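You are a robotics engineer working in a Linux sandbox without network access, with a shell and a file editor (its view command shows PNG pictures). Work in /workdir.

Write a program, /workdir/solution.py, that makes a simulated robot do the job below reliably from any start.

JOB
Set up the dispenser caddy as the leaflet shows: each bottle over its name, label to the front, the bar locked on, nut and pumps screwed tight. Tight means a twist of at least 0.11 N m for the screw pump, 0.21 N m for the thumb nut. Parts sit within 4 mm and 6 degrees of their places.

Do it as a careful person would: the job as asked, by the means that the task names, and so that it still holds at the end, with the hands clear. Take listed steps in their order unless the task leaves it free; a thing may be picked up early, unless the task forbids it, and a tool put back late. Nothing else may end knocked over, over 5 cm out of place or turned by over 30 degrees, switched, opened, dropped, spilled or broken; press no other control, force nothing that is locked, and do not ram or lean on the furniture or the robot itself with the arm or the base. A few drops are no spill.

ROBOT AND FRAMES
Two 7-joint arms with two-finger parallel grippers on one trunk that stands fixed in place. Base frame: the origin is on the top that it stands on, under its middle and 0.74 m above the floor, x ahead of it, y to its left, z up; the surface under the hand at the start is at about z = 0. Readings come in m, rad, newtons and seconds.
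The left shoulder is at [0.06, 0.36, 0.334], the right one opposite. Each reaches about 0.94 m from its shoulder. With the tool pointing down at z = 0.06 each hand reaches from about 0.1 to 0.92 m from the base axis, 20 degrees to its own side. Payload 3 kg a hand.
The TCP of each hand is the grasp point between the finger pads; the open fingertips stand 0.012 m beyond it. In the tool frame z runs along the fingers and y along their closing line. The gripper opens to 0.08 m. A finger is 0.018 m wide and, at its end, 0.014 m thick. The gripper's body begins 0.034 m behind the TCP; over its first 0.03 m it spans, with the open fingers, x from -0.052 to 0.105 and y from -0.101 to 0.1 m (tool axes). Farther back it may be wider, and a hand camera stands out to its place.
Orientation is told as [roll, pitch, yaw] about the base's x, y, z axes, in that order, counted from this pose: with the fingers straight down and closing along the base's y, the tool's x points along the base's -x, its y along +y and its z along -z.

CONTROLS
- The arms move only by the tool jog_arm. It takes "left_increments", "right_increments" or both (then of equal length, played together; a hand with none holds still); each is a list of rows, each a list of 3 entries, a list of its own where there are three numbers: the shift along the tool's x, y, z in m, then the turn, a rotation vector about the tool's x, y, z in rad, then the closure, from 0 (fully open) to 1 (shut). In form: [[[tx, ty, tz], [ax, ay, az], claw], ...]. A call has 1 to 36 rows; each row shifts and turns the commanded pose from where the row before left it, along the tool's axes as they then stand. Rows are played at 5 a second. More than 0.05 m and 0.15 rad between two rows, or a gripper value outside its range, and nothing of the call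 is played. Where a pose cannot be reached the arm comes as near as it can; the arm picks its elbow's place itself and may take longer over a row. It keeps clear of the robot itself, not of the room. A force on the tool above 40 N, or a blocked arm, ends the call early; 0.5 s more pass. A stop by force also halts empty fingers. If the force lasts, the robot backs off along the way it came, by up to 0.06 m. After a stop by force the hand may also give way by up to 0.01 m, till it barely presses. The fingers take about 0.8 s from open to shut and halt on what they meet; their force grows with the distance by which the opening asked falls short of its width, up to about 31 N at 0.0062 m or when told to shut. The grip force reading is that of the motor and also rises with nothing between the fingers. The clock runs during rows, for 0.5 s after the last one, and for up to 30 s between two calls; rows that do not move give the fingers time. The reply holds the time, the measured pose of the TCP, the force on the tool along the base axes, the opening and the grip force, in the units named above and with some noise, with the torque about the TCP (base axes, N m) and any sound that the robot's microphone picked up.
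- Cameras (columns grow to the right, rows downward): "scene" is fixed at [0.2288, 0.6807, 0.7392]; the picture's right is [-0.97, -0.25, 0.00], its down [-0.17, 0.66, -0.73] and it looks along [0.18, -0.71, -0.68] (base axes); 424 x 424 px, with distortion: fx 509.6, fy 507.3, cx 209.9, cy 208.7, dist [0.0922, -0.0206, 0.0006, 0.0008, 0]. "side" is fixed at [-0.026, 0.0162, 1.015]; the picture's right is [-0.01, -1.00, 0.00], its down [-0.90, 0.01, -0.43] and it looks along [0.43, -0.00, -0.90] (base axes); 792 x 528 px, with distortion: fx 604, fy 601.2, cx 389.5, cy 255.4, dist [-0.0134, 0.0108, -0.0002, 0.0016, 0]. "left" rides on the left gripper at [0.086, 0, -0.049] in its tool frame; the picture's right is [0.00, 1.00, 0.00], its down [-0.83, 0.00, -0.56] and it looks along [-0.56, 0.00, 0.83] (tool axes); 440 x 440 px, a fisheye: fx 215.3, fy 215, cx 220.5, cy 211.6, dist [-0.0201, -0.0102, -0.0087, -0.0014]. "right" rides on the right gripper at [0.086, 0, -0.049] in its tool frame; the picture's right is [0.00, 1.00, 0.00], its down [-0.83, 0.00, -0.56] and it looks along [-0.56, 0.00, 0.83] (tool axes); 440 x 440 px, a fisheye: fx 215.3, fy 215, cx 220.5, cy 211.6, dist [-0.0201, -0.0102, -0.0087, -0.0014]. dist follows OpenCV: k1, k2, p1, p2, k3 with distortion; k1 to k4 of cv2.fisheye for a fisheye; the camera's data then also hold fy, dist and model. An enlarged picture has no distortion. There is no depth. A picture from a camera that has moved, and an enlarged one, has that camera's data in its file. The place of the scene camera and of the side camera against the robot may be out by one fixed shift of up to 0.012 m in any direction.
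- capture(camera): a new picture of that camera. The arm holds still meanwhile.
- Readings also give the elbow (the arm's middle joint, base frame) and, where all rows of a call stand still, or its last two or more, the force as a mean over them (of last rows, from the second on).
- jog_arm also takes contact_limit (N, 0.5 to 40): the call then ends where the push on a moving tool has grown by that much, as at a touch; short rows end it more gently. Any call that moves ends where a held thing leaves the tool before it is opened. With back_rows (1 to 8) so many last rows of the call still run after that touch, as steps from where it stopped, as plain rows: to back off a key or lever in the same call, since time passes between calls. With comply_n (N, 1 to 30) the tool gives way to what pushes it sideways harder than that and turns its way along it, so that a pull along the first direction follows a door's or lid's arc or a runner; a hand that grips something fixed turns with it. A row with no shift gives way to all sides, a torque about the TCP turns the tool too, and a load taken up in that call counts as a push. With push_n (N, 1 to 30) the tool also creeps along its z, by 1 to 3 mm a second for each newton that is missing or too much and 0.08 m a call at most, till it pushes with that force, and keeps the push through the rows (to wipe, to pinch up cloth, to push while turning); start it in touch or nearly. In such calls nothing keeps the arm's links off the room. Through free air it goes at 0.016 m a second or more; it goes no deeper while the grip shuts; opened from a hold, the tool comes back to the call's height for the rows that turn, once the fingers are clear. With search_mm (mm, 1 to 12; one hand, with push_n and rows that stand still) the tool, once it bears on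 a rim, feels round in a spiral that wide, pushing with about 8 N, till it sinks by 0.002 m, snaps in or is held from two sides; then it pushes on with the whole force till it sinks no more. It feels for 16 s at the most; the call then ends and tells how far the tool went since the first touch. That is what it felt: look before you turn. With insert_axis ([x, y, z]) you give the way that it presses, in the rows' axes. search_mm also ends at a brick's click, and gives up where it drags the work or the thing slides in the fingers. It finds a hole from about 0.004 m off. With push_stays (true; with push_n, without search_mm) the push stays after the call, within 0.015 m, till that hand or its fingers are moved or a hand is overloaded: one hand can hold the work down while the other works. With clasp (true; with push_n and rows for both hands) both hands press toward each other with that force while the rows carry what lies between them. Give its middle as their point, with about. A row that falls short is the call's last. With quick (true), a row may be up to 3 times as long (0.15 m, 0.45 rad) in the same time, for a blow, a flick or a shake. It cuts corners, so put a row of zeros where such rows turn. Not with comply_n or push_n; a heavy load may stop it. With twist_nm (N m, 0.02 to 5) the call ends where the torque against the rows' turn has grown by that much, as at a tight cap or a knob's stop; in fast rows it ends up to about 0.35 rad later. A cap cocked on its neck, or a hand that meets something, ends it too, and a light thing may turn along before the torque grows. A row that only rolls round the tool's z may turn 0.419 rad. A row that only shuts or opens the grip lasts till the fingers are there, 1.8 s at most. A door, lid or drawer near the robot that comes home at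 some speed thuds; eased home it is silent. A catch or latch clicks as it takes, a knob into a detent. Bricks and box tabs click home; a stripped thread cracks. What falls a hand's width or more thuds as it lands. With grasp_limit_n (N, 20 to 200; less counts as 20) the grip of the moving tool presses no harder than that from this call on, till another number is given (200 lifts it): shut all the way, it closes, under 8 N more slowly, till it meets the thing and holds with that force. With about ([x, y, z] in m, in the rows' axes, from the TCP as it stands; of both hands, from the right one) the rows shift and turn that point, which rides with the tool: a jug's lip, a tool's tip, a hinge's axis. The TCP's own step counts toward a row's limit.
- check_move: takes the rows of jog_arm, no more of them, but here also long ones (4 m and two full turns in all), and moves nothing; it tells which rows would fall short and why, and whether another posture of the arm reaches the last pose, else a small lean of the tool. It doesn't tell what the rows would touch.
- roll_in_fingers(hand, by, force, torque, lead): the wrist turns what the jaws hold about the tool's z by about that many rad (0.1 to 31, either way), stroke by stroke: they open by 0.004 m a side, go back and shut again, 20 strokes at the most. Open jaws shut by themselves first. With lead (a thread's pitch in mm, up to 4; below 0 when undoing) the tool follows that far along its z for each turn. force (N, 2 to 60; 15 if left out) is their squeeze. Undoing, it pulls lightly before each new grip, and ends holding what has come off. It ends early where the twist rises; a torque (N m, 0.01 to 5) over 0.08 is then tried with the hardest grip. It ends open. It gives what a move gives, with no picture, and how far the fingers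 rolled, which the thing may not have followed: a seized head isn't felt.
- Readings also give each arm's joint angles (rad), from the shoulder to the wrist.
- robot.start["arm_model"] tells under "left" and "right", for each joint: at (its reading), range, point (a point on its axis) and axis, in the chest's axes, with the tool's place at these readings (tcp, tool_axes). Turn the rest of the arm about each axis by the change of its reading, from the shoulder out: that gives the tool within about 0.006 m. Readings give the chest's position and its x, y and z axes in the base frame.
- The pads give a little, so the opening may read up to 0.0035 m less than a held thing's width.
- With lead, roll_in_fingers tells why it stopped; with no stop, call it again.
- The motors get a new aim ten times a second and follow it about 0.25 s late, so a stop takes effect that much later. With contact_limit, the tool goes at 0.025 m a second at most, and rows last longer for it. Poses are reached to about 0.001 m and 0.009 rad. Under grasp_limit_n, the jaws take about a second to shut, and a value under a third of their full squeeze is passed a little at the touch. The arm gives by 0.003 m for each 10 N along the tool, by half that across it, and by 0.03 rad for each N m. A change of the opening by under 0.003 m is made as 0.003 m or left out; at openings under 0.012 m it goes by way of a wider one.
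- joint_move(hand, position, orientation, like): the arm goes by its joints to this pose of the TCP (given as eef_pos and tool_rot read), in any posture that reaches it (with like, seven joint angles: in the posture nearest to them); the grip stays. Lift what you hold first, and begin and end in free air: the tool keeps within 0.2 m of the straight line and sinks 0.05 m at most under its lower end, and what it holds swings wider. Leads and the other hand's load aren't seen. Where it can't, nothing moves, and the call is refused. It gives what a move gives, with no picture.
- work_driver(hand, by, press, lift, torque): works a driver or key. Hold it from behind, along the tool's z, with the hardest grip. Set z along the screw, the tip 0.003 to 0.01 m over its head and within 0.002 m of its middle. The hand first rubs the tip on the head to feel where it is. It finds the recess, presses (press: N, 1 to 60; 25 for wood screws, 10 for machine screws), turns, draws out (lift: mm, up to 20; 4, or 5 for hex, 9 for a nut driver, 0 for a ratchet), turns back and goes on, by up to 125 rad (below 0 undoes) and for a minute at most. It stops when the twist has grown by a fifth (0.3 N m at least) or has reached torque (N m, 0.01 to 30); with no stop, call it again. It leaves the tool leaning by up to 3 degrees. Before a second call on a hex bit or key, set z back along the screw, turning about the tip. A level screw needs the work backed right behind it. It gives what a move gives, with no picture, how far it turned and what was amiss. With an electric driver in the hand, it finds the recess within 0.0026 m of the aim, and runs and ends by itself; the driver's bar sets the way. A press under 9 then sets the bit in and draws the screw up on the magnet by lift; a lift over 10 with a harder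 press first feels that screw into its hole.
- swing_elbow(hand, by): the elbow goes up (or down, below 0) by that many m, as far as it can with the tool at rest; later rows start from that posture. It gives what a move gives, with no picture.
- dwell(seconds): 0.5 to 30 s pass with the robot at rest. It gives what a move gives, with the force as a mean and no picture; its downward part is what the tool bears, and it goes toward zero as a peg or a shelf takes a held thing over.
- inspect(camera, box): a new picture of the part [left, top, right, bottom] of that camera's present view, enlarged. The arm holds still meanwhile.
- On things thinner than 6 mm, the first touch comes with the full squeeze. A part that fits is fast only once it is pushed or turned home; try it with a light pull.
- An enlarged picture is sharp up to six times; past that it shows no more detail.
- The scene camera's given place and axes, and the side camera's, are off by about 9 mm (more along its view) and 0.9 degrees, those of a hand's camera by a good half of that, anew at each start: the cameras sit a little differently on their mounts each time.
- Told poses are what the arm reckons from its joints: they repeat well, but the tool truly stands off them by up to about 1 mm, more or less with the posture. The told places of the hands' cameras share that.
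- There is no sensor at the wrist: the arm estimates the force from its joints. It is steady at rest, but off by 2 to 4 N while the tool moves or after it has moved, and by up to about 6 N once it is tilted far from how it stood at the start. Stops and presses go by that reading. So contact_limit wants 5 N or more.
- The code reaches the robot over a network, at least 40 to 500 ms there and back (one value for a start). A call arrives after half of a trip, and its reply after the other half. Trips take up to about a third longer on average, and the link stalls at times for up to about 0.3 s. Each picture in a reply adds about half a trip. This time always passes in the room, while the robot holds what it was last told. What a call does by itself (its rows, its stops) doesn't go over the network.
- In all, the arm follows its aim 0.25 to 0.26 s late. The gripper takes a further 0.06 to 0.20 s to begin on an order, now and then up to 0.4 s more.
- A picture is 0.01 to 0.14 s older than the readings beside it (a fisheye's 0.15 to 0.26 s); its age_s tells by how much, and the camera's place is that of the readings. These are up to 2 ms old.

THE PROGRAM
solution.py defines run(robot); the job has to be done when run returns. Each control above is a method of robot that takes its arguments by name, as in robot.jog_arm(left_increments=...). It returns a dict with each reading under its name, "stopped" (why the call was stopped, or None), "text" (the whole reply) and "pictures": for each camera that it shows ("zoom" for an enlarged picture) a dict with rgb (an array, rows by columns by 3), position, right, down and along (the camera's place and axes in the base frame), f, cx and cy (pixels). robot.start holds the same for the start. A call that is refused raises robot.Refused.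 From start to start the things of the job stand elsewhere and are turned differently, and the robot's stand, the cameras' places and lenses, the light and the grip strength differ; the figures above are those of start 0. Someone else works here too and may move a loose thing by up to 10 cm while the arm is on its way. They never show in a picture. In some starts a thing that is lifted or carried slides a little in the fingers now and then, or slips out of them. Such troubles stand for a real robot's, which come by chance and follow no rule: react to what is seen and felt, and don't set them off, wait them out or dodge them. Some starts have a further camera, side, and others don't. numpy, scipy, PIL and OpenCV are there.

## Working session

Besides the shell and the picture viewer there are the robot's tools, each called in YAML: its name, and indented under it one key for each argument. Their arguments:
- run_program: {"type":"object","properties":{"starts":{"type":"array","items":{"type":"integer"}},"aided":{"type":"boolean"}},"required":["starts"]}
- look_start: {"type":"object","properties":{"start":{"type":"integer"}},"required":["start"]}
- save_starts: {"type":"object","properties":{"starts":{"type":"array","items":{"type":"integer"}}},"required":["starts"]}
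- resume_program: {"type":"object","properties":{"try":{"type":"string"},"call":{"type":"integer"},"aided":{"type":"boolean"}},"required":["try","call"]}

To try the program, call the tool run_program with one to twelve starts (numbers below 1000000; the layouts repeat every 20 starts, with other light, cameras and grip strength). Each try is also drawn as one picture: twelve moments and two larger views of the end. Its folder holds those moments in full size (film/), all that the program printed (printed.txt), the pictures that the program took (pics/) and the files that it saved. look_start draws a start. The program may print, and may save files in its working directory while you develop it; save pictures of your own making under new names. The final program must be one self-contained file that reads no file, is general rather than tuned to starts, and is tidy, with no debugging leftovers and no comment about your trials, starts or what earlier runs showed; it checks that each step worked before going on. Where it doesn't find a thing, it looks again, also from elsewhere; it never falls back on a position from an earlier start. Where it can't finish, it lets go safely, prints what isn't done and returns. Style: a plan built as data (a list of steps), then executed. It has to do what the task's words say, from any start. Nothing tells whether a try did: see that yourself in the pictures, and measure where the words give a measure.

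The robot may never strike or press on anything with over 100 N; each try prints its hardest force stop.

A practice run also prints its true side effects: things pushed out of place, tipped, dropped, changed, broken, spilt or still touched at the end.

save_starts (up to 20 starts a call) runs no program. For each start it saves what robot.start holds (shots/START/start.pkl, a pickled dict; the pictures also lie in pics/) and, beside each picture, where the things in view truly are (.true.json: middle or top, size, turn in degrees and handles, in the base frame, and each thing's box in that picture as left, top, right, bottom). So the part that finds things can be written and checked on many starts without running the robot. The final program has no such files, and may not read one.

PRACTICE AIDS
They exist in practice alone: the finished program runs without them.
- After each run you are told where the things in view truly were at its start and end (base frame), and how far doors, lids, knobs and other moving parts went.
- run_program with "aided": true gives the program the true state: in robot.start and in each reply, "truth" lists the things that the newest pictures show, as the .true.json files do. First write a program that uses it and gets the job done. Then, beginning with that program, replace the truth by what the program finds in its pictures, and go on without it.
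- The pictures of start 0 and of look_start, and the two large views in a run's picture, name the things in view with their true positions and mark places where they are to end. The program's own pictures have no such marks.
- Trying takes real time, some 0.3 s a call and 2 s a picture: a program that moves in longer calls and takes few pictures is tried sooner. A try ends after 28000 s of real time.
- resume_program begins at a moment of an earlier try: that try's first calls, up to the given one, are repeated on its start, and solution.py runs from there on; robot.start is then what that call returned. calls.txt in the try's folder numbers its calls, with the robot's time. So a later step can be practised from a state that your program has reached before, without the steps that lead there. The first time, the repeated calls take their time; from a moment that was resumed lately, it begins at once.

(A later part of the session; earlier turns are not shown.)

```bash
cd /workdir && cat src/c_vision.py src/d_find.py
```

```text
# ---------------------------------------------------------------- pictures

# Each material is a line through colours: red and blue against green, and brightness,
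# all as logarithms and counted from the colour of the table.
PALETTE = {
    'table': [(0.01, -0.02, -0.8), (0, 0, -0.2), (-0.01, 0.015, 0.25)],
    'dark': [(-0.03, 0.10, -1.9), (-0.045, 0.13, -0.6)],
    'white': [(-0.04, 0.07, -0.3), (-0.06, 0.10, 0.1), (-0.09, 0.16, 0.45)],
    'green': [(-0.2, -0.1, -0.9), (-0.5, -0.1, -1.2), (-0.3, 0.04, -0.55), (-0.19, 0.15, 0.0)],
    'brown': [(0.3, -0.2, -1.9), (0.42, -0.45, -1.2), (0.27, -0.15, -0.75), (0.18, 0.02, -0.5), (0.04, 0.14, -0.05)],
    'wood': [(0.11, -0.08, -0.1), (0.17, -0.22, -0.55), (0.16, -0.27, -1.1)],
    'brass': [(0.16, -0.62, -0.9), (0.08, -0.42, -0.3), (0.03, -0.33, 0.35), (-0.1, -0.15, 0.6), (-0.12, 0.15, 0.85)],
}
COLOUR_SPREAD = np.array([0.035, 0.045, 0.2], np.float32)
TABLE_POINTS = np.array([(x, y, 0) for x in np.arange(0.12, 0.5, 0.008) for y in np.arange(-0.52, 0.62, 0.008)])


def classify(colours):
    """For each material, how likely each colour belongs to it."""
    colours, distances = colours / COLOUR_SPREAD, []
    for line in PALETTE.values():
        line, pieces = np.array(line, np.float32) / COLOUR_SPREAD, []
        for a, b in zip(line, line[1:]):
            share = np.clip((colours - a) @ (b - a) / ((b - a) @ (b - a)), 0, 1)
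            pieces.append(np.linalg.norm(colours - a - share[..., None] * (b - a), axis=-1))
        distances.append(np.min(pieces, 0))
    odds = np.exp(-2 * (distances - np.min(distances, 0)))
    likely = dict(zip(PALETTE, odds / odds.sum(0)))
    likely['brown'] = likely['brown'] + 0.8 * likely['wood']
    likely['pale'] = likely['white'] + 0.87 * likely['table']
    likely['print'] = 1 - likely['table']
    return likely


def sample(image, pixels):
    pixels = pixels.astype(np.float32)
    return cv2.remap(image, pixels[..., 0], pixels[..., 1], cv2.INTER_LINEAR, borderMode=cv2.BORDER_REPLICATE)


class Camera:
    """How a hand's camera truly sits against its told pose, and the colours that it has shown for the table."""

    def __init__(self):
        self.error, self.table = np.eye(4), []


class View:
    """A picture with its camera. Screens are parts of the robot in its way; detail is an enlarged part of it."""

    def __init__(self, picture, camera, screens):
        self.rgb = np.asarray(picture['rgb'], np.float32)
        axes = np.c_[picture['right'], picture['down'], picture['along']]
        self.told = frame(picture['position'], Rotation.from_matrix(axes).as_matrix())
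        self.focal = np.array([picture['f'], picture.get('fy', picture['f'])], float)
        self.centre = np.array([picture['cx'], picture['cy']], float)
        self.size = np.array(self.rgb.shape[1::-1])
        self.fisheye = picture['dist'] if picture.get('model') == 'fisheye' else None
        self.camera, self.screens, self.detail = camera, screens, None

    @property
    def pose(self):
        return self.told @ self.camera.error

    @property
    def eye(self):
        return self.pose[:3, 3]

    @cached_property
    def smooth(self):
        return cv2.GaussianBlur(np.log(self.rgb + 30), (0, 0), 0.7)

    @cached_property
    def materials(self):
        logs = np.log(cv2.GaussianBlur(self.rgb, (0, 0), 0.7) + 6)
        colours = np.dstack([logs[..., 0] - logs[..., 1], logs[..., 2] - logs[..., 1], logs.mean(2)])
        points = TABLE_POINTS[self.sees(TABLE_POINTS)]
        if len(points) > 500:
            table = sample(colours, self.project(points)[None])[0]
            alike = np.abs(table[:, :2] - np.median(table[:, :2], 0)).sum(1)
            self.camera.table.append(np.median(table[alike <= np.median(alike)], 0))
        return classify(colours - np.median(self.camera.table, 0))

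    def pixels(self, local):
        """Pixels of points in the camera's frame."""
        off = np.hypot(local[..., 0], local[..., 1]) + 1e-12
        if self.fisheye is None:
            bent = off / np.maximum(local[..., 2], 1e-4)
        else:
            angle = np.minimum(np.arctan2(off, local[..., 2]), 1.3)
            bent = angle * (1 + sum(k * angle ** (2 * i + 2) for i, k in enumerate(self.fisheye)))
        return self.centre + self.focal * local[..., :2] * (bent / off)[..., None]

    def project(self, points):
        return self.pixels(apply(inverse(self.pose), points))

    def shows(self, pixels):
        inside = ((pixels >= 3) & (pixels <= self.size - 4)).all(-1)
        if self.fisheye is not None:
            inside &= np.linalg.norm(pixels - self.centre, axis=-1) < self.size[0] / 2 - 5
        return inside

    def sees(self, points, things=()):
        """Which points are in the picture and behind neither these things nor the robot."""
        return (self.shows(self.project(points)) & unhidden(self.eye, points, things)
                & unhidden(self.eye, points, self.screens, 0.001))


# ------------------------------------------------------------- silhouettes


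class Window:
    """A small pinhole picture of a ball of space: what each pixel gains if a new thing explains it.

    A pixel gains 1 where it has the new thing's colour and nothing known accounts for that, and
    loses 1 where it shows the table or a known thing that the new thing would have to hide.
    """

    def __init__(self, view, scene, colours, centre=None, radius=np.inf, size=112):
        axes, half = view.pose[:3, :3], 1.55
        distance = 0.4 if centre is None else np.linalg.norm(centre - view.eye)
        if distance > 1.3 * radius:
            forward = unit(centre - view.eye)
            right = unit(np.cross(axes[:, 1], forward))
            axes, half = np.c_[right, np.cross(forward, right), forward], radius / np.sqrt(distance ** 2 - radius ** 2)
        self.pose, self.size, self.focal = frame(view.eye, axes), size, size / 2 / half
        line = (np.arange(size) - (size - 1) / 2) / self.focal
        local = unit(np.dstack(np.meshgrid(line, line) + (np.ones((size, size)),)))
        self.rays = local @ axes.T
        pixels = view.pixels(self.rays @ view.pose[:3, :3])
        seen = {name: sample(image, pixels) for name, image in view.materials.items()}
        explained, self.depth = self.explain(seen, scene, view.screens)
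        inside = np.clip((view.size[0] / 2 - 5 - np.linalg.norm(pixels - view.centre, axis=-1)) / 25, 0, 1)
        inside[[0, -1]] = inside[:, [0, -1]] = 0
        self.seen = np.dstack([seen[colour] for colour in colours])
        self.fresh = (self.seen - explained[..., None]) * inside[..., None]
        self.area = local[..., 2] ** 3 * 0.3 * distance / self.focal ** 2 * inside
        self.limit = np.where(self.fresh > 0, np.inf, self.depth[..., None])

    def explain(self, seen, scene, screens):
        """How well the known scene accounts for each pixel, and the depth of the thing that does."""
        eye, rays = self.pose[:3, 3], self.rays.reshape(-1, 3)
        ground = eye - rays * eye[2] / np.minimum(rays[:, 2:], -1e-3)
        explained = np.where(scene.on_table(ground), seen['table'].ravel(), 1.0)
        depth = np.full(len(rays), np.inf)
        for thing in scene.things + screens:
            own_eye, own_rays = apply(inverse(thing.pose), eye), rays @ thing.pose[:3, :3]
            for solid in thing.shape.solids:
                entry = solid.entry(own_eye, own_rays, 0.001 if solid.colour else 0.002)
                hit = entry < np.inf
                fits = seen[solid.colour].ravel()[hit] if solid.colour not in (None, 'print') else 1.0
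                explained[hit] = np.maximum(explained[hit], fits)
                depth[hit] = np.minimum(depth[hit], entry[hit])
        return explained.reshape(self.size, -1), depth.reshape(self.size, -1)

    def project(self, points):
        local = apply(inverse(self.pose), points)
        return (self.size - 1) / 2 + self.focal * local[..., :2] / np.maximum(local[..., 2:], 0.004)

    def paint(self, shape, pose):
        """The shape's silhouette: rows, columns and layers of colour, and the depth at each."""
        eye, patches = apply(inverse(pose), self.pose[:3, 3]), []
        for depth, solid in sorted(((np.linalg.norm(s.middle - eye), s) for s in shape.solids), key=lambda r: -r[0]):
            depth += 0.5 * solid.radius
            patches.append((solid.corners, (depth, shape.colours.index(solid.colour))))
            if solid.colour == 'pale':
                heights = solid.corners @ pose[2, :3]
                patches.append((solid.corners[heights > heights.max() - 0.006], (depth, shape.colours.index('white'))))
        patches += [(hole, (0, 0)) for hole in shape.holes]
        pixels = (16 * self.project(apply(pose, np.vstack([patch[0] for patch in patches])))).astype(np.int32)
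        canvas, first = np.zeros((self.size, self.size, 2), np.float32), 0
        for corners, paint in patches:
            cv2.fillConvexPoly(canvas, cv2.convexHull(pixels[first:first + len(corners)]), paint, shift=4)
            first += len(corners)
        rows, columns = np.nonzero(canvas[..., 0] > 0)
        depths, layers = canvas[rows, columns].T
        return (rows, columns, layers.astype(int)), depths

    def tally(self, shape, pose):
        """Over the part of a silhouette that is not hidden: the gain, the area of the right colour, the whole area."""
        spot, depths = self.paint(shape, pose)
        area = self.area[spot[:2]] * (depths < self.limit[spot])
        return area @ self.fresh[spot], area @ self.seen[spot], area.sum()


def seeds(shape, rests, views, scene, count=20000):
    """Promising poses: ways to rest (any way at all, if none are given) laid on pixels of the shape's colour."""
    random = np.random.default_rng(0)
    marks = [(point, shape.colours.index(solid.colour)) for solid in shape.solids for point in solid.skin(shape.spacing)]
    points, layers = map(np.array, zip(*[marks[i] for i in random.permutation(len(marks))[:48]]))
    windows = [Window(view, scene, shape.colours, size=400) for view in views]
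    spots = [window.rays[(window.fresh[..., 0] > 0.5) & (window.rays[..., 2] < -0.2)] for window in windows]
    spots = np.vstack([np.c_[rays, np.tile(view.eye, (len(rays), 1))] for rays, view in zip(spots, views)])
    if not len(spots):
        return []
    weight = -spots[:, 2] ** 3
    rays, eyes = np.split(spots[random.choice(len(spots), count, p=weight / weight.sum())], 2, axis=1)
    anchors = random.choice(points[layers == 0], count)
    if rests:
        ways = np.array(rests)[random.integers(len(rests), size=count)]
        axes = Rotation.from_rotvec(random.uniform(0, TURN, (count, 1)) * Z).as_matrix() @ ways[:, :3, :3]
        anchors = np.einsum('nij,nj->ni', axes, anchors)
        heights = anchors[:, 2] + ways[:, 2, 3]
    else:
        axes = Rotation.from_quat(random.normal(size=(count, 4))).as_matrix()
        anchors = np.einsum('nij,nj->ni', axes, anchors)
        heights = random.uniform(0, 0.14, count)
    origins = eyes + rays * ((heights - eyes[:, 2]) / rays[:, 2])[:, None] - anchors
    placed = np.einsum('nij,kj->nki', axes, points) + origins[:, None]
    score = np.where(scene.on_table(origins) & (placed[..., 2].min(1) > -0.004), 0.0, -np.inf)
    for window in windows:
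        pixels = np.clip(window.project(placed).round().astype(int), 0, window.size - 1)
        spot = pixels[..., 1], pixels[..., 0], layers
        shown = np.linalg.norm(placed - window.pose[:3, 3], axis=2) + 0.01 < window.limit[spot]
        score += (window.fresh[spot] * shown).mean(1)
    chosen = []
    for i in np.argsort(-score)[:600]:
        if score[i] > 0 and all(np.abs(placed[i] - placed[k]).max() > 0.006 + 0.15 * shape.radius for k in chosen):
            chosen.append(i)
    return [frame(origins[i], axes[i]) for i in chosen[:40]]


# ------------------------------------------------------------------- edges

MODEL_ERROR = 0.0003


def visible_edges(view, thing, scene):
    """The edges that a view shows: pixels, normals, which are outlines, and how a step of the thing moves them."""
    points, along, outline = thing.shape.edges(apply(inverse(thing.pose), view.eye))
    points, along = apply(thing.pose, points), along @ thing.pose[:3, :3].T
    keep = view.sees(points, scene.things) & (np.abs(np.sum(unit(points - view.eye) * along, 1)) < 0.96)
    points, pixels = points[keep], view.project(points[keep])
    normals = unit(view.project(points + 1e-4 * along[keep]) - pixels)[:, ::-1] * [-1, 1]
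    slope = np.array([np.sum((view.project(points + 1e-6 * axis) - pixels) * normals, 1) for axis in np.eye(3)]).T / 1e-6
    return pixels, normals, outline[keep], np.c_[slope, np.cross(points - thing.middle, slope)]


def edges_across(view, pixels, normals, reach):
    """For each half pixel along the normals: its offset, and the contrast where there is an edge."""
    offsets = np.arange(-reach - 1, reach + 1.25, 0.5)
    line = pixels[:, None] + offsets[None, :, None] * normals[:, None]
    tangents = (normals[:, ::-1] * [1, -1])[:, None]
    profile = np.mean([sample(view.smooth, line + k * tangents) for k in (-2, -1, 0, 1, 2)], 0)
    contrast = np.linalg.norm(profile[:, 2:] - profile[:, :-2], axis=2)
    before, here, after = contrast[:, :-2], contrast[:, 1:-1], contrast[:, 2:]
    exact = offsets[2:-2] + 0.25 * np.clip((after - before) / np.maximum(2 * here - before - after, 1e-6), -1, 1)
    return exact, np.where((here >= before) & (here > after), here, 0)


def clarity(contrast):
    return np.clip((contrast - 0.015) / 0.06, 0, 1)


def scan_edges(thing, views, scene, freedom):
    """Move a thing within its freedom to where the most of its outline lies near edges."""
    scans, reach = [], 40
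    for view in views:
        pixels, normals, outline, jacobian = visible_edges(view, thing, scene)
        chosen = np.flatnonzero(outline)[::1 + outline.sum() // 150]
        if len(chosen) > 2:
            edges = clarity(edges_across(view, pixels[chosen], normals[chosen], reach)[1])
            scans.append((edges.astype(np.float32), jacobian[chosen] @ freedom))
    random, best = np.random.default_rng(0), np.zeros((1, 6))
    for scale in (0.7, 0.4, 0.25, 0.15, 0.08) if scans else ():
        trials = np.vstack([best, best[random.integers(len(best), size=500)] + scale * random.normal(size=(500, 6))])
        trials, hits = trials * freedom.any(0), []
        for edges, jacobian in scans:
            spread = 1.2 + 0.5 * scale * np.median(np.linalg.norm(jacobian, axis=1))
            nearness = np.exp(-0.5 * (np.arange(-int(3 * spread), int(3 * spread) + 1) / spread) ** 2)
            near = np.minimum(cv2.filter2D(edges, -1, nearness[None], borderType=cv2.BORDER_CONSTANT), 1)
            near[:, [0, -1]] = 0
            columns = np.clip(2 * (trials @ jacobian.T + reach) + 0.5, 0, 4 * reach).astype(int)
            hits.append(near[np.arange(len(near)), columns])
        best = trials[np.argsort(0.03 * np.sum(trials ** 2, 1) - np.hstack(hits).mean(1))[:30]]
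    thing.pose = nudged(thing.pose, freedom @ best[0], thing.middle)


def fit_edges(thing, views, scene, freedom):
    """Move a thing within its freedom onto the edges in the views.

    Returns the share of its outline that was found, and the information on its six coordinates.
    """
    start, views = thing.pose, views + [view.detail for view in views if view.detail]
    scan_edges(thing, views, scene, freedom)
    for reach, crease_weight in ((3, 0), (2.5, 0.3), (2, 0.3), (2, 0.3)):
        information, pull, found = np.zeros((6, 6)), np.zeros(6), [np.zeros(3)]
        for view in views:
            pixels, normals, outline, jacobian = visible_edges(view, thing, scene)
            if len(pixels) > 2:
                variance = 5 * (1 + np.sum((MODEL_ERROR * jacobian[:, :3]) ** 2, 1))
                offsets, contrast = edges_across(view, pixels, normals, reach)
                merit = contrast / (contrast + 0.1) * np.exp(-0.7 * (offsets / reach) ** 2)
                likeliest = np.arange(len(pixels)), merit.argmax(1)
                offset, clear = offsets[likeliest], clarity(contrast[likeliest])
                weight = clear * np.where(outline, 1, crease_weight) / (1 + (2 * offset / reach) ** 2) ** 2 / variance
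                information += jacobian.T @ (jacobian * weight[:, None])
                pull += jacobian.T @ (weight * offset)
                found.append((clear * np.exp(-0.5 * (offset / 1.2) ** 2))[outline])
        drift = np.linalg.pinv(freedom) @ step_between(start, thing.pose, apply(start, thing.shape.middle))
        step = freedom @ np.linalg.solve(freedom.T @ information @ freedom + np.eye(6), freedom.T @ pull - drift)
        thing.pose = nudged(thing.pose, step, thing.middle)
    return np.concatenate(found).mean(), information


# ---------------------------------------------------------- finding things


def freedom(shift, turn, axes=np.eye(3)):
    """How far a thing may be off along and about some axes; a single number counts for all three."""
    return np.kron(np.eye(2), axes) * np.r_[np.ones(3) * shift, np.ones(3) * turn]


RESTING = freedom((0.005, 0.005, 0), (0, 0, 0.15))
LOOSE = freedom(0.005, 0.15)
SEATED = freedom((0.0007, 0.0007, 0), (0, 0, 0.02))
THREADED = freedom((0.0007, 0.0007, 0.003), (0, 0, 0.2))


@dataclass
class Scene:
    """The things that there are, and where the table ends; walls stand at its right and back."""
    members: list
    left: float = 0.85
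    right: float = -0.85
    back: float = 0.78

    @property
    def things(self):
        return [thing for thing in self.members if thing.pose is not None]

    def without(self, *things):
        return replace(self, members=[thing for thing in self.members if thing not in things])

    def on_table(self, points, margin=0.0):
        x, y = points[..., 0], points[..., 1]
        return (x > margin - 0.04) & (x < self.back - margin) & (y > self.right + margin) & (y < self.left - margin)

    def find_sides(self, views):
        xs, ys = np.arange(0.2, 0.45, 0.004), np.arange(-0.85, 0.85, 0.004)
        grid = np.stack(np.meshgrid(xs, ys, 0, indexing='ij'), -1)[:, :, 0]
        votes = np.zeros(grid.shape[:2])
        for view in views:
            seen = view.sees(grid.reshape(-1, 3), self.things).reshape(votes.shape)
            votes += seen * (sample(view.materials['table'], view.project(grid)) - 0.55)
        across = np.cumsum(votes.sum(0))
        self.right, self.left = ys[across.argmin()], ys[across.argmax()]


@dataclass
class Fit:
    pose: np.ndarray = None
    score: float = 0.0      # what the picture gains by the thing
    support: float = -1.0   # the same per area: from 1 down to -1, where its place is plainly empty
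    match: float = 0.0      # the share of its silhouette that has the right colour
    outline: float = 0.0    # the share of its outline that lies on edges
    information: np.ndarray = None

    @property
    def merit(self):
        return self.score * (0.2 + self.outline)

    @property
    def fair(self):
        """Enough to believe in a thing wherever it turns up."""
        return self.support > 0.1 and self.outline > 0.33

    @property
    def present(self):
        """Enough to believe in a thing that was expected here."""
        return self.fair or self.match > 0.5 and self.outline > 0.42

    @property
    def good(self):
        return self.match > 0.65 and self.outline > 0.52


class Evidence:
    """What some views say about a shape near a place."""

    def __init__(self, shape, centre, views, scene, reach=0.03):
        self.shape, self.centre, self.views, self.scene = shape, centre, views, scene
        size = 96 if shape.radius < 0.08 else 176
        self.windows = [Window(view, scene, shape.colours, centre, shape.radius + reach, size) for view in views]

    def rate(self, pose):
        score, right, area = np.sum([window.tally(self.shape, pose) for window in self.windows], 0)
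        return Fit(pose, score, score / (area + 5e-5), (right + 3e-5) / (area + 5e-5))

    def climb(self, pose, play, rounds=14):
        """Improve a silhouette by random steps that shrink; the columns of play span the first steps."""
        random, best = np.random.default_rng(0), self.rate(pose)
        for scale in np.geomspace(1, 0.1, rounds):
            for step in scale * random.normal(size=(16, 6)) * (random.random((16, 6)) < 0.6) @ play.T:
                trial = self.rate(nudged(best.pose, step, apply(best.pose, self.shape.middle)))
                best = trial if trial.score > best.score else best
        return best

    def sharpen(self, pose, play):
        """Fit the shape by its edges."""
        thing = Thing(self.shape, pose)
        outline, information = fit_edges(thing, self.views, self.scene, play)
        if self.shape.turned:
            thing.pose = frame(thing.pose[:3, 3], rotation(turn_onto(pose[:3, 2], thing.pose[:3, 2])) @ pose[:3, :3])
        return replace(self.rate(thing.pose), outline=outline, information=information)

    def settle(self, pose, play):
        """Fit the shape, which is about at a pose: by its edges alone, and by its silhouette first."""
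        fits = [self.sharpen(start, play) for start in (pose, self.climb(pose, play, 8).pose)]
        return max(fits, key=lambda fit: fit.outline + 0.15 * fit.support - 8 * separation(pose, fit.pose)[0])

    def follow(self, pose, plays):
        """Fit the shape with the least of some ever wider plays that it needs."""
        best = self.sharpen(pose, plays[0])
        for play in plays[1:]:
            if best.outline < 0.75:
                best = max(best, self.settle(pose, play), key=lambda fit: fit.outline + 0.15 * fit.match + 0.06 * (fit is best))
        return best


def evidence_on(item, views, scene):
    return Evidence(item.shape, item.middle, views, scene.without(item))


def best_of(item, poses, views, scene, play):
    """The fits of the most promising of some poses of an item, and of its twins."""
    known, rated, near_by = [], [], 0.01 + 0.3 * item.shape.radius
    for pose in poses:
        middle = apply(pose, item.shape.middle)
        near = [evidence for evidence in known if np.linalg.norm(evidence.centre - middle) < near_by]
        if not near and len(known) < 6:
            known.append(Evidence(item.shape, middle, views, scene, near_by + 0.025))
            near = known[-1:]
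        if near:
            rated.append((near[0].rate(pose), near[0]))
    if not rated:
        return []
    for keep, rounds in ((12, 4), (3, 12)):
        rated.sort(key=lambda pair: -pair[0].score)
        rated = [(evidence.climb(fit.pose, play, rounds), evidence) for fit, evidence in rated[:keep]]
    best, evidence = max(rated, key=lambda pair: pair[0].score)
    twins = [best.pose @ twin for twin in item.twins]
    twins = [evidence.climb(pose, play, 4) for pose in twins if lowest(item.shape, pose) > -0.008]
    return [evidence.settle(fit.pose, play) for fit in [best] + sorted(twins, key=lambda fit: -fit.score)[:3]]


def locate(item, hints, views, scene):
    """The best fit of an item: as hinted by poses and their play, resting anywhere, or else in any pose at all."""
    def searches():
        yield from hints
        yield seeds(item.shape, item.rests, views, scene), RESTING
        if item.spots:
            yield seeds(item.shape, [], views, scene), LOOSE

    best = Fit()
    for poses, play in searches():
        for fit in best_of(item, poses, views, scene, play):
            doubted = play is LOOSE and (fit.outline < best.outline + 0.05 or lowest(item.shape, fit.pose) < -0.002)
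            if fit.merit > best.merit and not doubted:
                best = fit
        if best.good:
            break
    if item.spots and best.pose is not None:
        free = Evidence(item.shape, apply(best.pose, item.shape.middle), views, scene).settle(best.pose, LOOSE)
        if (free.outline > best.outline + 0.08 and lowest(item.shape, free.pose) > -0.002
                and np.dot(separation(free.pose, best.pose), (1, 0.03)) > 0.003):
            return free
    return best


def label_faces(bottle):
    """For each face of a bottle: a grid of points where a label would be, and the way that the face looks."""
    grid = np.stack(np.meshgrid(np.arange(*LABEL[0], 0.0004), -BOTTLE_HALF, np.arange(*LABEL[1], 0.0004)), -1)[0]
    return [(apply(bottle.pose @ turn, grid), -(bottle.pose @ turn)[:3, 1]) for turn in bottle.same]


def lettering(face, view, scene):
    """How strongly a face is patterned, or None where the view does not show it well."""
    grid, outward = face
    seen = view.detail.sees(grid[::4, ::4].reshape(-1, 3), scene.things)
    if seen.mean() < 0.97 or outward @ unit(view.eye - grid.mean((0, 1))) < 0.3:
        return None
    patch = np.log(sample(view.detail.rgb.mean(2), view.detail.project(grid)) + 20)
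    return np.abs(cv2.GaussianBlur(patch, (0, 0), 2) - cv2.GaussianBlur(patch, (0, 0), 7))[6:-6, 6:-6].mean()


def read_label(bottle, views, scene):
    """Turn a bottle's pose so that its front is the labelled face; returns whether that face is known."""
    patterns = []
    for face in label_faces(bottle):
        seen = [value for value in (lettering(face, view, scene) for view in views) if value is not None]
        patterns.append(max(seen, default=LETTERED))
    bottle.pose = bottle.pose @ bottle.same[np.argmax(patterns)]
    return max(patterns) > LETTERED or patterns.count(LETTERED) == 1


def calibrate(camera, item, views, scene):
    """Correct a camera's mount until its views agree on where an item stands; returns how far they still differ."""
    def unpack(values):
        return nudged(frame(), values[:6], 0 * Z), nudged(start, np.r_[values[6:8], 0, 0, 0, values[8]], start[:3, 3])

    def misfits(values):
        error, pose = unpack(values)
        return [step_between(pose, told @ error @ seen, apply(pose, item.shape.middle)) for told, seen, _ in sightings]

    def residuals(values):
        weighted = [weight @ misfit for (_, _, weight), misfit in zip(sightings, misfits(values))]
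        return np.concatenate(weighted + [values[:6] / np.repeat((0.005, 0.01), 3)])

    for play in (RESTING, freedom(0.003, 0.02), freedom(0.002, 0.02)):
        start, sightings = item.pose, []
        for view in views:
            fit = evidence_on(item, [view], scene).settle(start, play)
            doubt = np.linalg.inv(fit.information + np.eye(6)) + np.diag(np.repeat((0.0005, 0.003), 3) ** 2)
            if play is RESTING:
                doubt += np.diag(np.repeat((0.002, 0.03), 3) ** 2)
            sightings.append((view.told, inverse(view.pose) @ fit.pose, np.linalg.inv(np.linalg.cholesky(doubt))))
        values = least_squares(residuals, np.zeros(9), x_scale=0.01, loss='soft_l1').x
        camera.error, item.pose = unpack(values)
    return max(np.linalg.norm(misfit[:3]) for misfit in misfits(values))
```

```bash
cd /workdir && cat src/e_arm.py src/f_plan.py
```

```text
# ------------------------------------------------------------------- arms

STEADY, SLOW, GENTLE = (0.025, 0.14), (0.005, 0.05), (0.001, 0.02)    # length and angle of a row
FULL_OPENING = 0.08
STANDOFF = 0.07     # how far from a part the hand stands ready
ROOMY = 0.02        # the gap to be kept while the arm swings
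SIDESTEPS = [0 * Z] + [0.06 * compass(angle) for angle in angles(6)]
OVERHANG = 0.08     # how far the arm may go beyond the right side of the table
PARKING = {'left': frame((0.32, 0.56, 0.52), DOWN), 'right': frame((0.36, -0.36, 0.56), DOWN)}
LEVERS = np.array([0.4, 0.4, 0.3, 0.3, 0.1, 0.15, 0.1])     # about how far each joint moves the hand per radian


class Trouble(Exception):
    """Something did not go as it should."""


def backed(pose, distance=STANDOFF):
    return pose @ frame(-distance * Z)


def line_of(points, count=5):
    """Points spread along the lines that join some points."""
    return np.vstack([np.linspace(a, b, count) for a, b in zip(points, points[1:])])


class Room:
    """What a moving arm has to keep clear of: things, walls and the other arm where that is parked."""

    def __init__(self, scene):
        self.scene = scene
        self.points = np.vstack([apply(thing.pose, thing.shape.skin) for thing in scene.things])
        self.squares = np.sum(self.points ** 2, 1)
        self.complete = all(thing.pose is not None for thing in scene.members if isinstance(thing, Item))

    def around(self, centre, radius):
        return self.points[self.points @ (2 * centre) - self.squares > centre @ centre - radius ** 2]

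    def gap(self, thing):
        """How far a thing is from other things and the walls, up to 0.04."""
        shape = thing.shape
        local = apply(inverse(thing.pose), self.around(thing.middle, shape.radius + 0.04))
        near = local[(np.abs(local - shape.middle) > shape.high - shape.middle + 0.04) @ np.ones(3) == 0]
        return min(shape.distance(near).min() if len(near) else 1, 0.04, self.wall_gap(thing.corners))

    def wall_gap(self, points):
        return min(points[:, 1].min() - self.scene.right + OVERHANG, self.scene.back - points[:, 0].max())

    def arm_gap(self, arm, pose):
        wrist, elbow = arm.joints(pose)
        along = elbow - wrist
        offsets = self.around(wrist + 0.35 * along, 0.25) - wrist
        offsets -= np.clip(offsets @ along / (along @ along), 0, 0.7)[:, None] * along
        apart = np.linalg.norm(arm.skeleton(pose)[:, None] - arm.other.parked_skeleton, axis=2).min()
        nearest = min(np.linalg.norm(offsets, axis=1).min(initial=1), wrist[2], self.wall_gap(np.array([wrist, elbow])))
        return min(nearest - 0.07, 0.4 * (apart - 0.212))

    def clearance(self, arm, poses, opening, load=None, hopeless=0.0):
        """The least gap on a way of the hand; a load is a thing with its pose in the tool's frame."""
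        least = 0.04
        for pose in poses:
            hand = hand_at(pose, opening)
            least = min(least, self.gap(hand), self.arm_gap(arm, pose), 4 * hand.corners[:, 2].min())
            if load:
                carried = Thing(load.shape, pose @ load.pose)
                least = min(least, self.gap(carried), carried.corners[:, 2].min())
            if least < hopeless:
                break
        return least


class Linkage:
    """The joints of an arm, from the shoulder to the wrist."""

    def __init__(self, model, chest):
        self.points, self.axes = np.add(model['point'], chest), unit(np.array(model['axis']))
        self.zero, (self.low, self.high) = np.array(model['at']), np.transpose(model['range'])
        self.sense = np.sign(self.axes[0, 2])
        self.tool = frame(np.add(model['tcp'], chest), Rotation.from_matrix(np.transpose(model['tool_axes'])).as_matrix())

    def forward(self, posture):
        """The tool's pose, and a point and the axis of each joint."""
        pose, points, axes = frame(), [], []
        for point, axis, turn in zip(self.points, self.axes, posture - self.zero):
            points.append(apply(pose, point))
            axes.append(pose[:3, :3] @ axis)
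            pose = nudged(pose, np.r_[0, 0, 0, turn * axes[-1]], points[-1])
        return pose @ self.tool, np.array(points), np.array(axes)

    def solve(self, pose, posture):
        """The posture near a given one that reaches a pose with the elbow up, or None."""
        upright = np.array([0, 0, 1, 0, 0.16, 0, 0])
        for _ in range(20):
            tool, points, axes = self.forward(posture)
            miss = step_between(tool, pose, tool[:3, 3]) * np.repeat((300, 60), 3)
            jacobian = np.c_[300 * np.cross(axes, tool[:3, 3] - points), 60 * axes]
            step = np.linalg.solve(jacobian @ jacobian.T + np.diag(upright + 0.05), jacobian @ miss - upright * posture)
            posture = np.clip(posture + step / max(1, 2 * np.abs(step).max()), self.low + 0.06, self.high - 0.06)
            if np.abs(step).max() < 0.01 and np.linalg.norm(miss) < 0.5:
                return posture if abs(posture[2]) < 0.5 else None
        return None


class Rig:
    """The robot with its newest readings."""

    def __init__(self, robot):
        self.robot, self.readings = robot, dict(robot.start)
        self.arms = {side: Arm(self, side) for side in SHOULDERS}

    def call(self, control, **arguments):
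        try:
            reply = getattr(self.robot, control)(**arguments)
        except self.robot.Refused as refusal:
            raise Trouble(f'{control} was refused: {refusal}') from refusal
        self.readings.update(reply)
        return reply


class Arm:
    def __init__(self, rig, side):
        self.rig, self.side, self.shoulder, self.camera = rig, side, SHOULDERS[side], Camera()
        self.closure = float(np.clip(1 - self.opening / FULL_OPENING, 0, 1))
        self.linkage = Linkage(rig.readings['arm_model'][side], rig.readings['chest position'])
        self.held = self.grasp = None

    def reading(self, name):
        return np.array(self.rig.readings[f'{self.side}_{name}'], float)

    @property
    def pose(self):
        return frame(self.reading('eef_pos'), Rotation.from_euler('xyz', self.reading('tool_rot')).as_matrix() @ DOWN)

    @property
    def opening(self):
        return float(self.reading('gripper_width'))

    @property
    def load(self):
        return self.held and Thing(self.held.shape, inverse(self.grasp))

    @property
    def other(self):
        return next(arm for arm in self.rig.arms.values() if arm is not self)

    @cached_property
    def parked_skeleton(self):
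        return self.skeleton(PARKING[self.side])

    def twist(self, pose):
        """How far the wrist is turned from the middle of its range."""
        axes = rotation(-heading(pose[:3, 3] - self.shoulder) * Z) @ pose[:3, :3] @ DOWN
        return wrap(self.linkage.sense * heading(rotation(turn_onto(axes[:, 2], Z)) @ axes[:, 0]) - TURN / 8)

    def posture(self, pose):
        guess = [self.linkage.sense * heading(pose[:3, 3] - self.shoulder), 0, 0, 2.2, 0, 1, -self.twist(pose) - TURN / 8]
        return self.linkage.solve(pose, np.array(guess))

    def joints(self, pose, elbow=None):
        """About where the wrist and the elbow are at a pose."""
        axis = pose[:3, 2]
        flange = pose[:3, 3] - 0.2104 * axis
        outward = compass(heading(flange - self.shoulder)) + 0.3 * Z if elbow is None else flange - elbow
        wrist = flange - 0.088 * unit(outward - (outward @ axis) * axis)
        span, direction = np.linalg.norm(wrist - self.shoulder), unit(wrist - self.shoulder)
        along = (span ** 2 + 0.3266 ** 2 - 0.3928 ** 2) / (2 * span)
        rise = np.sqrt(max(0.3266 ** 2 - along ** 2, 0)) * unit(Z - direction[2] * direction)
        return wrist, self.shoulder + along * direction + rise

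    def skeleton(self, pose):
        wrist, elbow = self.joints(pose)
        return line_of([self.shoulder, elbow, wrist, apply(pose, -0.2 * Z), apply(pose, -0.06 * Z)])

    def strain(self, pose):
        """How awkward a pose is for this arm; infinite where it is out of reach."""
        wrist, twist, lean = self.joints(pose)[0], abs(self.twist(pose)), HALF - tilt_of(pose)
        span, apart = (np.linalg.norm(wrist - self.shoulder * (1, sign, 1)) for sign in (1, -1))
        if twist > 2.6 or lean > 1.05 or not 0.18 < span < 0.715:
            return np.inf
        excess = (twist - 1.9) / 0.6, (0.31 - span) / 0.06, (span - 0.6) / 0.08, (0.48 - apart) / 0.12
        return sum(max(value, 0) ** 2 for value in excess) + 2 * lean ** 2 + 0.5 * span

    def body(self):
        elbow = self.reading('elbow')
        wrist = self.joints(self.pose, elbow)[0]
        return [hand_at(self.pose, self.opening), limb(self.shoulder, elbow, 0.085), limb(elbow, wrist, 0.075)]

    def perch(self, pose, height, room, opening, load):
        """A pose at a height, with room all round, that is a straight line away; or None."""
        needed = min(0.003, room.clearance(self, [pose], opening) - 0.002)
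        for aside in SIDESTEPS:
            top = shifted(pose, max(height - pose[2, 3], 0) * Z + aside)
            line = between(pose, top, 0.02, 1)[::-1]
            if (room.clearance(self, [top], opening, load) > ROOMY
                    and room.clearance(self, line, opening, load if aside.any() else None, needed) > needed
                    and all(self.posture(pose) is not None for pose in line[::3])):
                return top
        return None

    def route(self, start, goal, room, opening, load=None):
        """The lowest clear way, or None: straight to a first pose, by the joints to the last but one, and straight on."""
        for height in (0, 0.08, 0.13, 0.17) * room.complete + (0.21, 0.26, 0.31, 0.37, 0.44):
            last = self.perch(goal, height, room, opening, load)
            first = last is not None and self.perch(start, height, room, opening, load)
            if not np.ndim(first):
                continue
            midway = self.linkage.forward((self.posture(first) + self.posture(last)) / 2)[0]
            outward = 0.08 * compass(heading(midway[:3, 3] - self.shoulder))
            for detour in ([], [shifted(midway, outward)], [shifted(midway, -outward)]):
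                postures = [self.posture(pose) for pose in [first, *detour, last]]
                poses = (self.linkage.forward(posture)[0] for a, b in zip(postures, postures[1:])
                         for posture in np.linspace(a, b, int(np.abs(b - a) @ LEVERS / 0.03) + 2))
                if all(map(np.ndim, postures)) and room.clearance(self, poses, opening, load, ROOMY) > ROOMY:
                    return [first, *detour, last, goal]
        return None

    def travel(self, route):
        self.go(route[:1])
        posture = self.posture(route[0])
        if np.abs(self.reading('joint angles') - posture).max() > 0.25:
            self.swing(route[0], posture)
        for stop in route[1:-1]:
            last, posture = posture, self.posture(stop)
            for halt in np.linspace(last, posture, int(np.abs(posture - last)[:6].max() / 0.7) + 2)[1:-1]:
                self.swing(self.linkage.forward(halt)[0], halt)
            self.swing(stop, posture)
        self.go(route[-1:])

    def swing(self, pose, posture):
        """Go to a pose by the joints or, where the robot will not, by rows along the same way."""
        orientation = Rotation.from_matrix(pose[:3, :3] @ DOWN).as_euler('xyz')
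        try:
            stopped = self.rig.call('joint_move', hand=self.side, position=pose[:3, 3].tolist(),
                                    orientation=orientation.tolist(), like=posture.tolist())['stopped']
        except Trouble:
            way = np.linspace(self.reading('joint angles'), posture, 8)[1:-1]
            stopped = self.move([self.linkage.forward(halt)[0] for halt in way] + [pose], STEADY)
        self.follow_load()
        if stopped:
            raise Trouble(f'the {self.side} arm was stopped: {stopped}')

    def rows(self, poses):
        steps = [inverse(a) @ b for a, b in zip([self.pose] + poses, poses)]
        rows = [[step[:3, 3].round(6).tolist(), rotation_vector(step[:3, :3]).round(6).tolist(), self.closure]
                for step in steps]
        return {f'{self.side}_increments': rows}

    def reaches(self, *poses):
        verdicts = (self.rig.call('check_move', **self.rows([pose]))['text'] for pose in poses)
        return (all(self.posture(pose) is not None for pose in poses)
                and all('every row is in reach' in text or 'another posture' in text for text in verdicts))

    def move(self, path, pace, **limits):
        """Follow a path; returns why the robot stopped on the way, or None."""
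        setbacks = 0
        while path:
            poses = along_path([self.pose] + path, *pace)
            now, path = poses[:36], poses[36:]
            stopped = self.rig.call('jog_arm', **self.rows(now), **limits)['stopped']
            self.follow_load()
            if stopped:
                return stopped
            misses = [np.dot(separation(self.pose, pose), (1, 0.15)) for pose in now]
            if misses[-1] > 0.012:
                setbacks, path = setbacks + 1, now[np.argmin(misses):] + path
                if setbacks > 3:
                    raise Trouble(f'the {self.side} arm cannot get there')
        return None

    def go(self, path, pace=STEADY, **limits):
        if len(path) == 1 and np.dot(separation(self.pose, path[0]), (1, 0.1)) < 0.002:
            return
        stopped = self.move(path, pace, **limits)
        if stopped:
            raise Trouble(f'the {self.side} arm was stopped: {stopped}')

    def trim(self, pose):
        """Take up what the last move has left over."""
        for _ in range(2):
            if np.dot(separation(self.pose, pose), (1, 0.08)) > 0.0006:
                self.go([pose, pose], SLOW)

    def follow_load(self):
        if self.held:
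            item, item.pose = self.held, self.pose @ inverse(self.grasp)
            if abs(self.opening - item.width(self.grasp)) > 0.006:
                self.held = item.pose = None
                raise Trouble(f'the {item.name} has slipped')

    def grip(self, opening, force=200):
        self.closure = float(1 - opening / FULL_OPENING)
        self.rig.call('jog_arm', **self.rows([self.pose]), grasp_limit_n=force)
        self.rig.call('dwell', seconds=0.6)

    def open(self):
        if self.closure and not self.held:
            self.grip(FULL_OPENING)

    def take(self, part, grasp, force=200):
        """Go in to a part from where the hand stands ready, and shut the fingers on it."""
        hand = part.pose @ grasp
        if not self.move([backed(hand, STANDOFF - 0.005), backed(hand, 0.01), hand], SLOW, contact_limit=12):
            self.trim(hand)
        if separation(self.pose, hand)[0] > 0.003:
            raise Trouble(f'the fingers met something on their way to the {part.name}')
        self.grip(0, force)
        if abs(self.opening - part.width(grasp)) > 0.004:
            raise Trouble(f'the fingers did not close on the {part.name}')
        self.held, self.grasp = part, inverse(part.pose) @ self.pose

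    def let_go(self):
        self.held = None
        if self.closure == 1:
            self.grip(min(self.opening + FINGER_ROOM, FULL_OPENING))
        self.move([backed(self.pose)], SLOW, contact_limit=12)

    def abandon(self):
        """Lower what is in the fingers onto whatever is under it, and let go."""
        if self.closure == 1:
            self.held = None
            self.move([shifted(self.pose, -self.pose[2, 3] * Z)], SLOW, contact_limit=7)
            self.let_go()

    def look(self, points=None):
        """A view of the hand's camera, with the part around some points enlarged."""
        self.rig.call('dwell', seconds=0.6)
        self.follow_load()
        picture = self.rig.call('capture', camera=self.side)['pictures'][self.side]
        view = View(picture, self.camera, [thing for arm in self.rig.arms.values() for thing in arm.body()])
        if points is not None:
            pixels = np.clip(view.project(points), 0, view.size)
            half = int(np.clip(np.ptp(pixels, axis=0).max() / 2 + 12, 37, 150))
            centre = np.clip((pixels.min(0) + pixels.max(0)) / 2, half, view.size - half).astype(int)
            zoom = self.rig.call('inspect', camera=self.side, box=np.r_[centre - half, centre + half].tolist())
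            view.detail = View(zoom['pictures']['zoom'], self.camera, view.screens)
        return view


# ---------------------------------------------------------- planning moves

SNUG = 0.0015


@dataclass(eq=False)
class Place:
    """Where a part can be put: a pose on another thing or, with no anchor, on the table."""
    offset: np.ndarray
    anchor: Item = None
    stops: tuple = (0.025,)     # heights above it from which the hand takes aim
    slack: float = 0.003        # how much higher the part may come to rest
    cost: float = 0.0           # how awkward it is to go on from here
    aside: float = 0.0          # how far the hand steps aside at the first stop to see past the part

    @property
    def pose(self):
        return self.anchor.pose @ self.offset if self.anchor else self.offset

    def entrance(self, grasp):
        return shifted(self.pose, self.stops[0] * Z) @ grasp @ frame(self.aside * Y)

    def holds(self, part):
        """Whether a part sits here; a screwed part may have any yaw, and may have sunk along its thread."""
        if part.pose is None or self.anchor.pose is None:
            return False
        step = step_between(self.pose, part.pose, part.pose[:3, 3])
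        turn = tilt_of(part.pose) if part.sides > 4 else np.linalg.norm(step[3:])
        return np.hypot(*step[:2]) < 0.004 and -0.01 < step[2] < 0.0035 and turn < 0.1


def hand_fits(arm, pose, opening, room):
    """How much room the hand has on its way in to a pose, or out of it."""
    return room.clearance(arm, [backed(pose, back) for back in (0, 0.012, 0.025, 0.045, STANDOFF)], opening)


def cramp(gap):
    return max(0.008 - gap, 0) / 0.006 if gap > SNUG else np.inf


def holds_on(part, pose):
    """For each direction from which the hand can come at a part: costs and grasps, the hand's poses in its frame."""
    up, holds = pose[2, :3], []
    first = heading(up) if part.sides > 4 and abs(up[2]) < 0.98 else 0.0
    for side, lean in itertools.product(first + angles(part.sides), angles(24)):
        axes = rotation(side * Z) @ rotation(lean * Y) @ DOWN
        holds.append([(0.3 * rank + 40 * back, backed(frame(spot, axes), back))
                      for rank, spot in enumerate(part.spots) for back in (0, 0.0025, 0.005, 0.0095)])
    for side, end in itertools.product(first + angles(24 * bool(part.length)), (QUARTER, -QUARTER)):
        holds.append([(3, backed(frame(part.length / 2 * Z, rotation(side * Z) @ rotation(end * X)), 0.0163))])
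    return [[(cost + 4 * abs(up @ grasp[:3, 1]), grasp) for cost, grasp in group] for group in holds
            if up @ group[0][1][:3, 2] < -0.55 and abs(up @ group[0][1][:3, 1]) < 0.6]


def cheapest_first(options, refine):
    """Refine options, each a cost and more, into variants that cost no less; yields these from the cheapest on."""
    waiting, count = [], itertools.count()
    for option in sorted(options, key=lambda option: option[0]) + [(np.inf,)]:
        while waiting and waiting[0][0] <= option[0]:
            yield heapq.heappop(waiting)[2]
        if option[0] == np.inf:
            return
        for variant in refine(*option):
            if variant[0] < np.inf:
                heapq.heappush(waiting, (variant[0], next(count), variant))


def ways_out(part, room):
    """Lists of offsets along which a part comes free of its neighbours, the plainest first."""
    axis = part.pose[:3, 2]
    ways = [[(0.03 - part.shape.low[2]) * axis]] if axis[2] > 0.95 else []
    ways.append([0.04 * Z])
    for distance, direction in itertools.product((0.02, 0.045, 0.075, 0.11), [axis, -axis, *map(compass, angles(12))]):
        slide = 0.003 * Z + distance * direction
        if slide[2] > 0:
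            ways.append([0.003 * Z, slide, slide + 0.04 * Z])
    allowed = min(room.gap(part), 0) - 0.0015
    for way in ways:
        poses = along_path([shifted(part.pose, offset) for offset in [0 * Z] + way + [way[-1] + 0.1 * Z]], 0.005, 1)
        if all(room.gap(Thing(part.shape, pose)) > allowed for pose in poses):
            yield way


def way_to_place(arm, part, grasp, start, place, room):
    """The hand's route with a part to the entrance of a place, or None where it does not fit."""
    hand, entrance = place.pose @ grasp, place.entrance(grasp)
    gap = room.clearance(arm, between(hand, entrance, 0.015, 1), part.width(grasp))
    if min(gap, hand_fits(arm, hand, part.opening(grasp), room)) > SNUG:
        return arm.route(start, entrance, room, part.width(grasp), Thing(part.shape, inverse(grasp)))
    return None


def free_spots(room):
    """For each arm, the two spots of the table within easy reach that have the most room around them."""
    low = room.points[room.points[:, 2] < 0.2, :2]
    for shoulder in SHOULDERS.values():
        spots = np.array([shoulder * (1, 1, 0) + reach * compass(bearing)
                          for reach in np.arange(0.3, 0.56, 0.03) for bearing in np.arange(-1.5, 1.55, 0.1)])
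        spots = spots[room.scene.on_table(spots, 0.1)]
        merits = np.array([min(np.linalg.norm(low - spot[:2], axis=1).min(), room.wall_gap(spot[None]) - 0.06, 0.16)
                           - 0.05 * np.linalg.norm(spot[:2] - (0.35, 0.7 * shoulder[1])) for spot in spots])
        first = spots[merits.argmax()]
        yield from (first, spots[np.argmax(merits - (np.linalg.norm(spots - first, axis=1) < 0.12))])


def rated_places(part, places, onward, room):
    """The places that have room for a part, each with the cost of the best of some onward holds there."""
    places = [place for place in places if place.anchor or np.isclose(place.pose[2, 3], REST_TOP)
              or room.gap(Thing(part.shape, place.pose)) > 0.03]
    for place in places:
        hands = [(cost, arm, place.pose @ grasp) for cost, arm, grasp in onward if cost < np.inf]
        place.cost = min([cost + arm.strain(hand) for cost, arm, hand in hands
                          if abs(hand[2, 1]) < 0.3 and hand[2, 0] > -0.3] + [30])
    return places


def viewpoints(centre):
    """Cost, eye and the hand's poses that put its camera there with a point in view."""
    for azimuth, slant, distance in itertools.product(angles(16), (0.5, 0.8), (0.22, 0.3, 0.4)):
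        eye = centre + distance * (np.sin(slant) * compass(azimuth) + np.cos(slant) * Z)
        for dip, skew in ((0, 0), (-0.3, 0), (0.3, 0), (0, -0.6), (0, 0.6)):
            axes = rotation((azimuth + HALF + skew) * Z) @ rotation((CAMERA_SLANT - slant + dip) * Y) @ DOWN
            yield 5 * distance + abs(dip) + abs(skew), tuple(eye), frame(eye - axes @ CAMERA, axes)


def marks_on(item):
    """Points of an item that are worth seeing, with the directions that they face."""
    if item.sides == 4:
        return map(np.array, zip(*[(grid[i, j], outward) for grid, outward in label_faces(item)
                                   for i in (0, -1) for j in (0, -1)]))
    outward = np.array([compass(angle) for angle in angles(16)])
    return apply(item.pose, item.spots[0] if item.spots else item.shape.middle) + 0.012 * outward, outward
```

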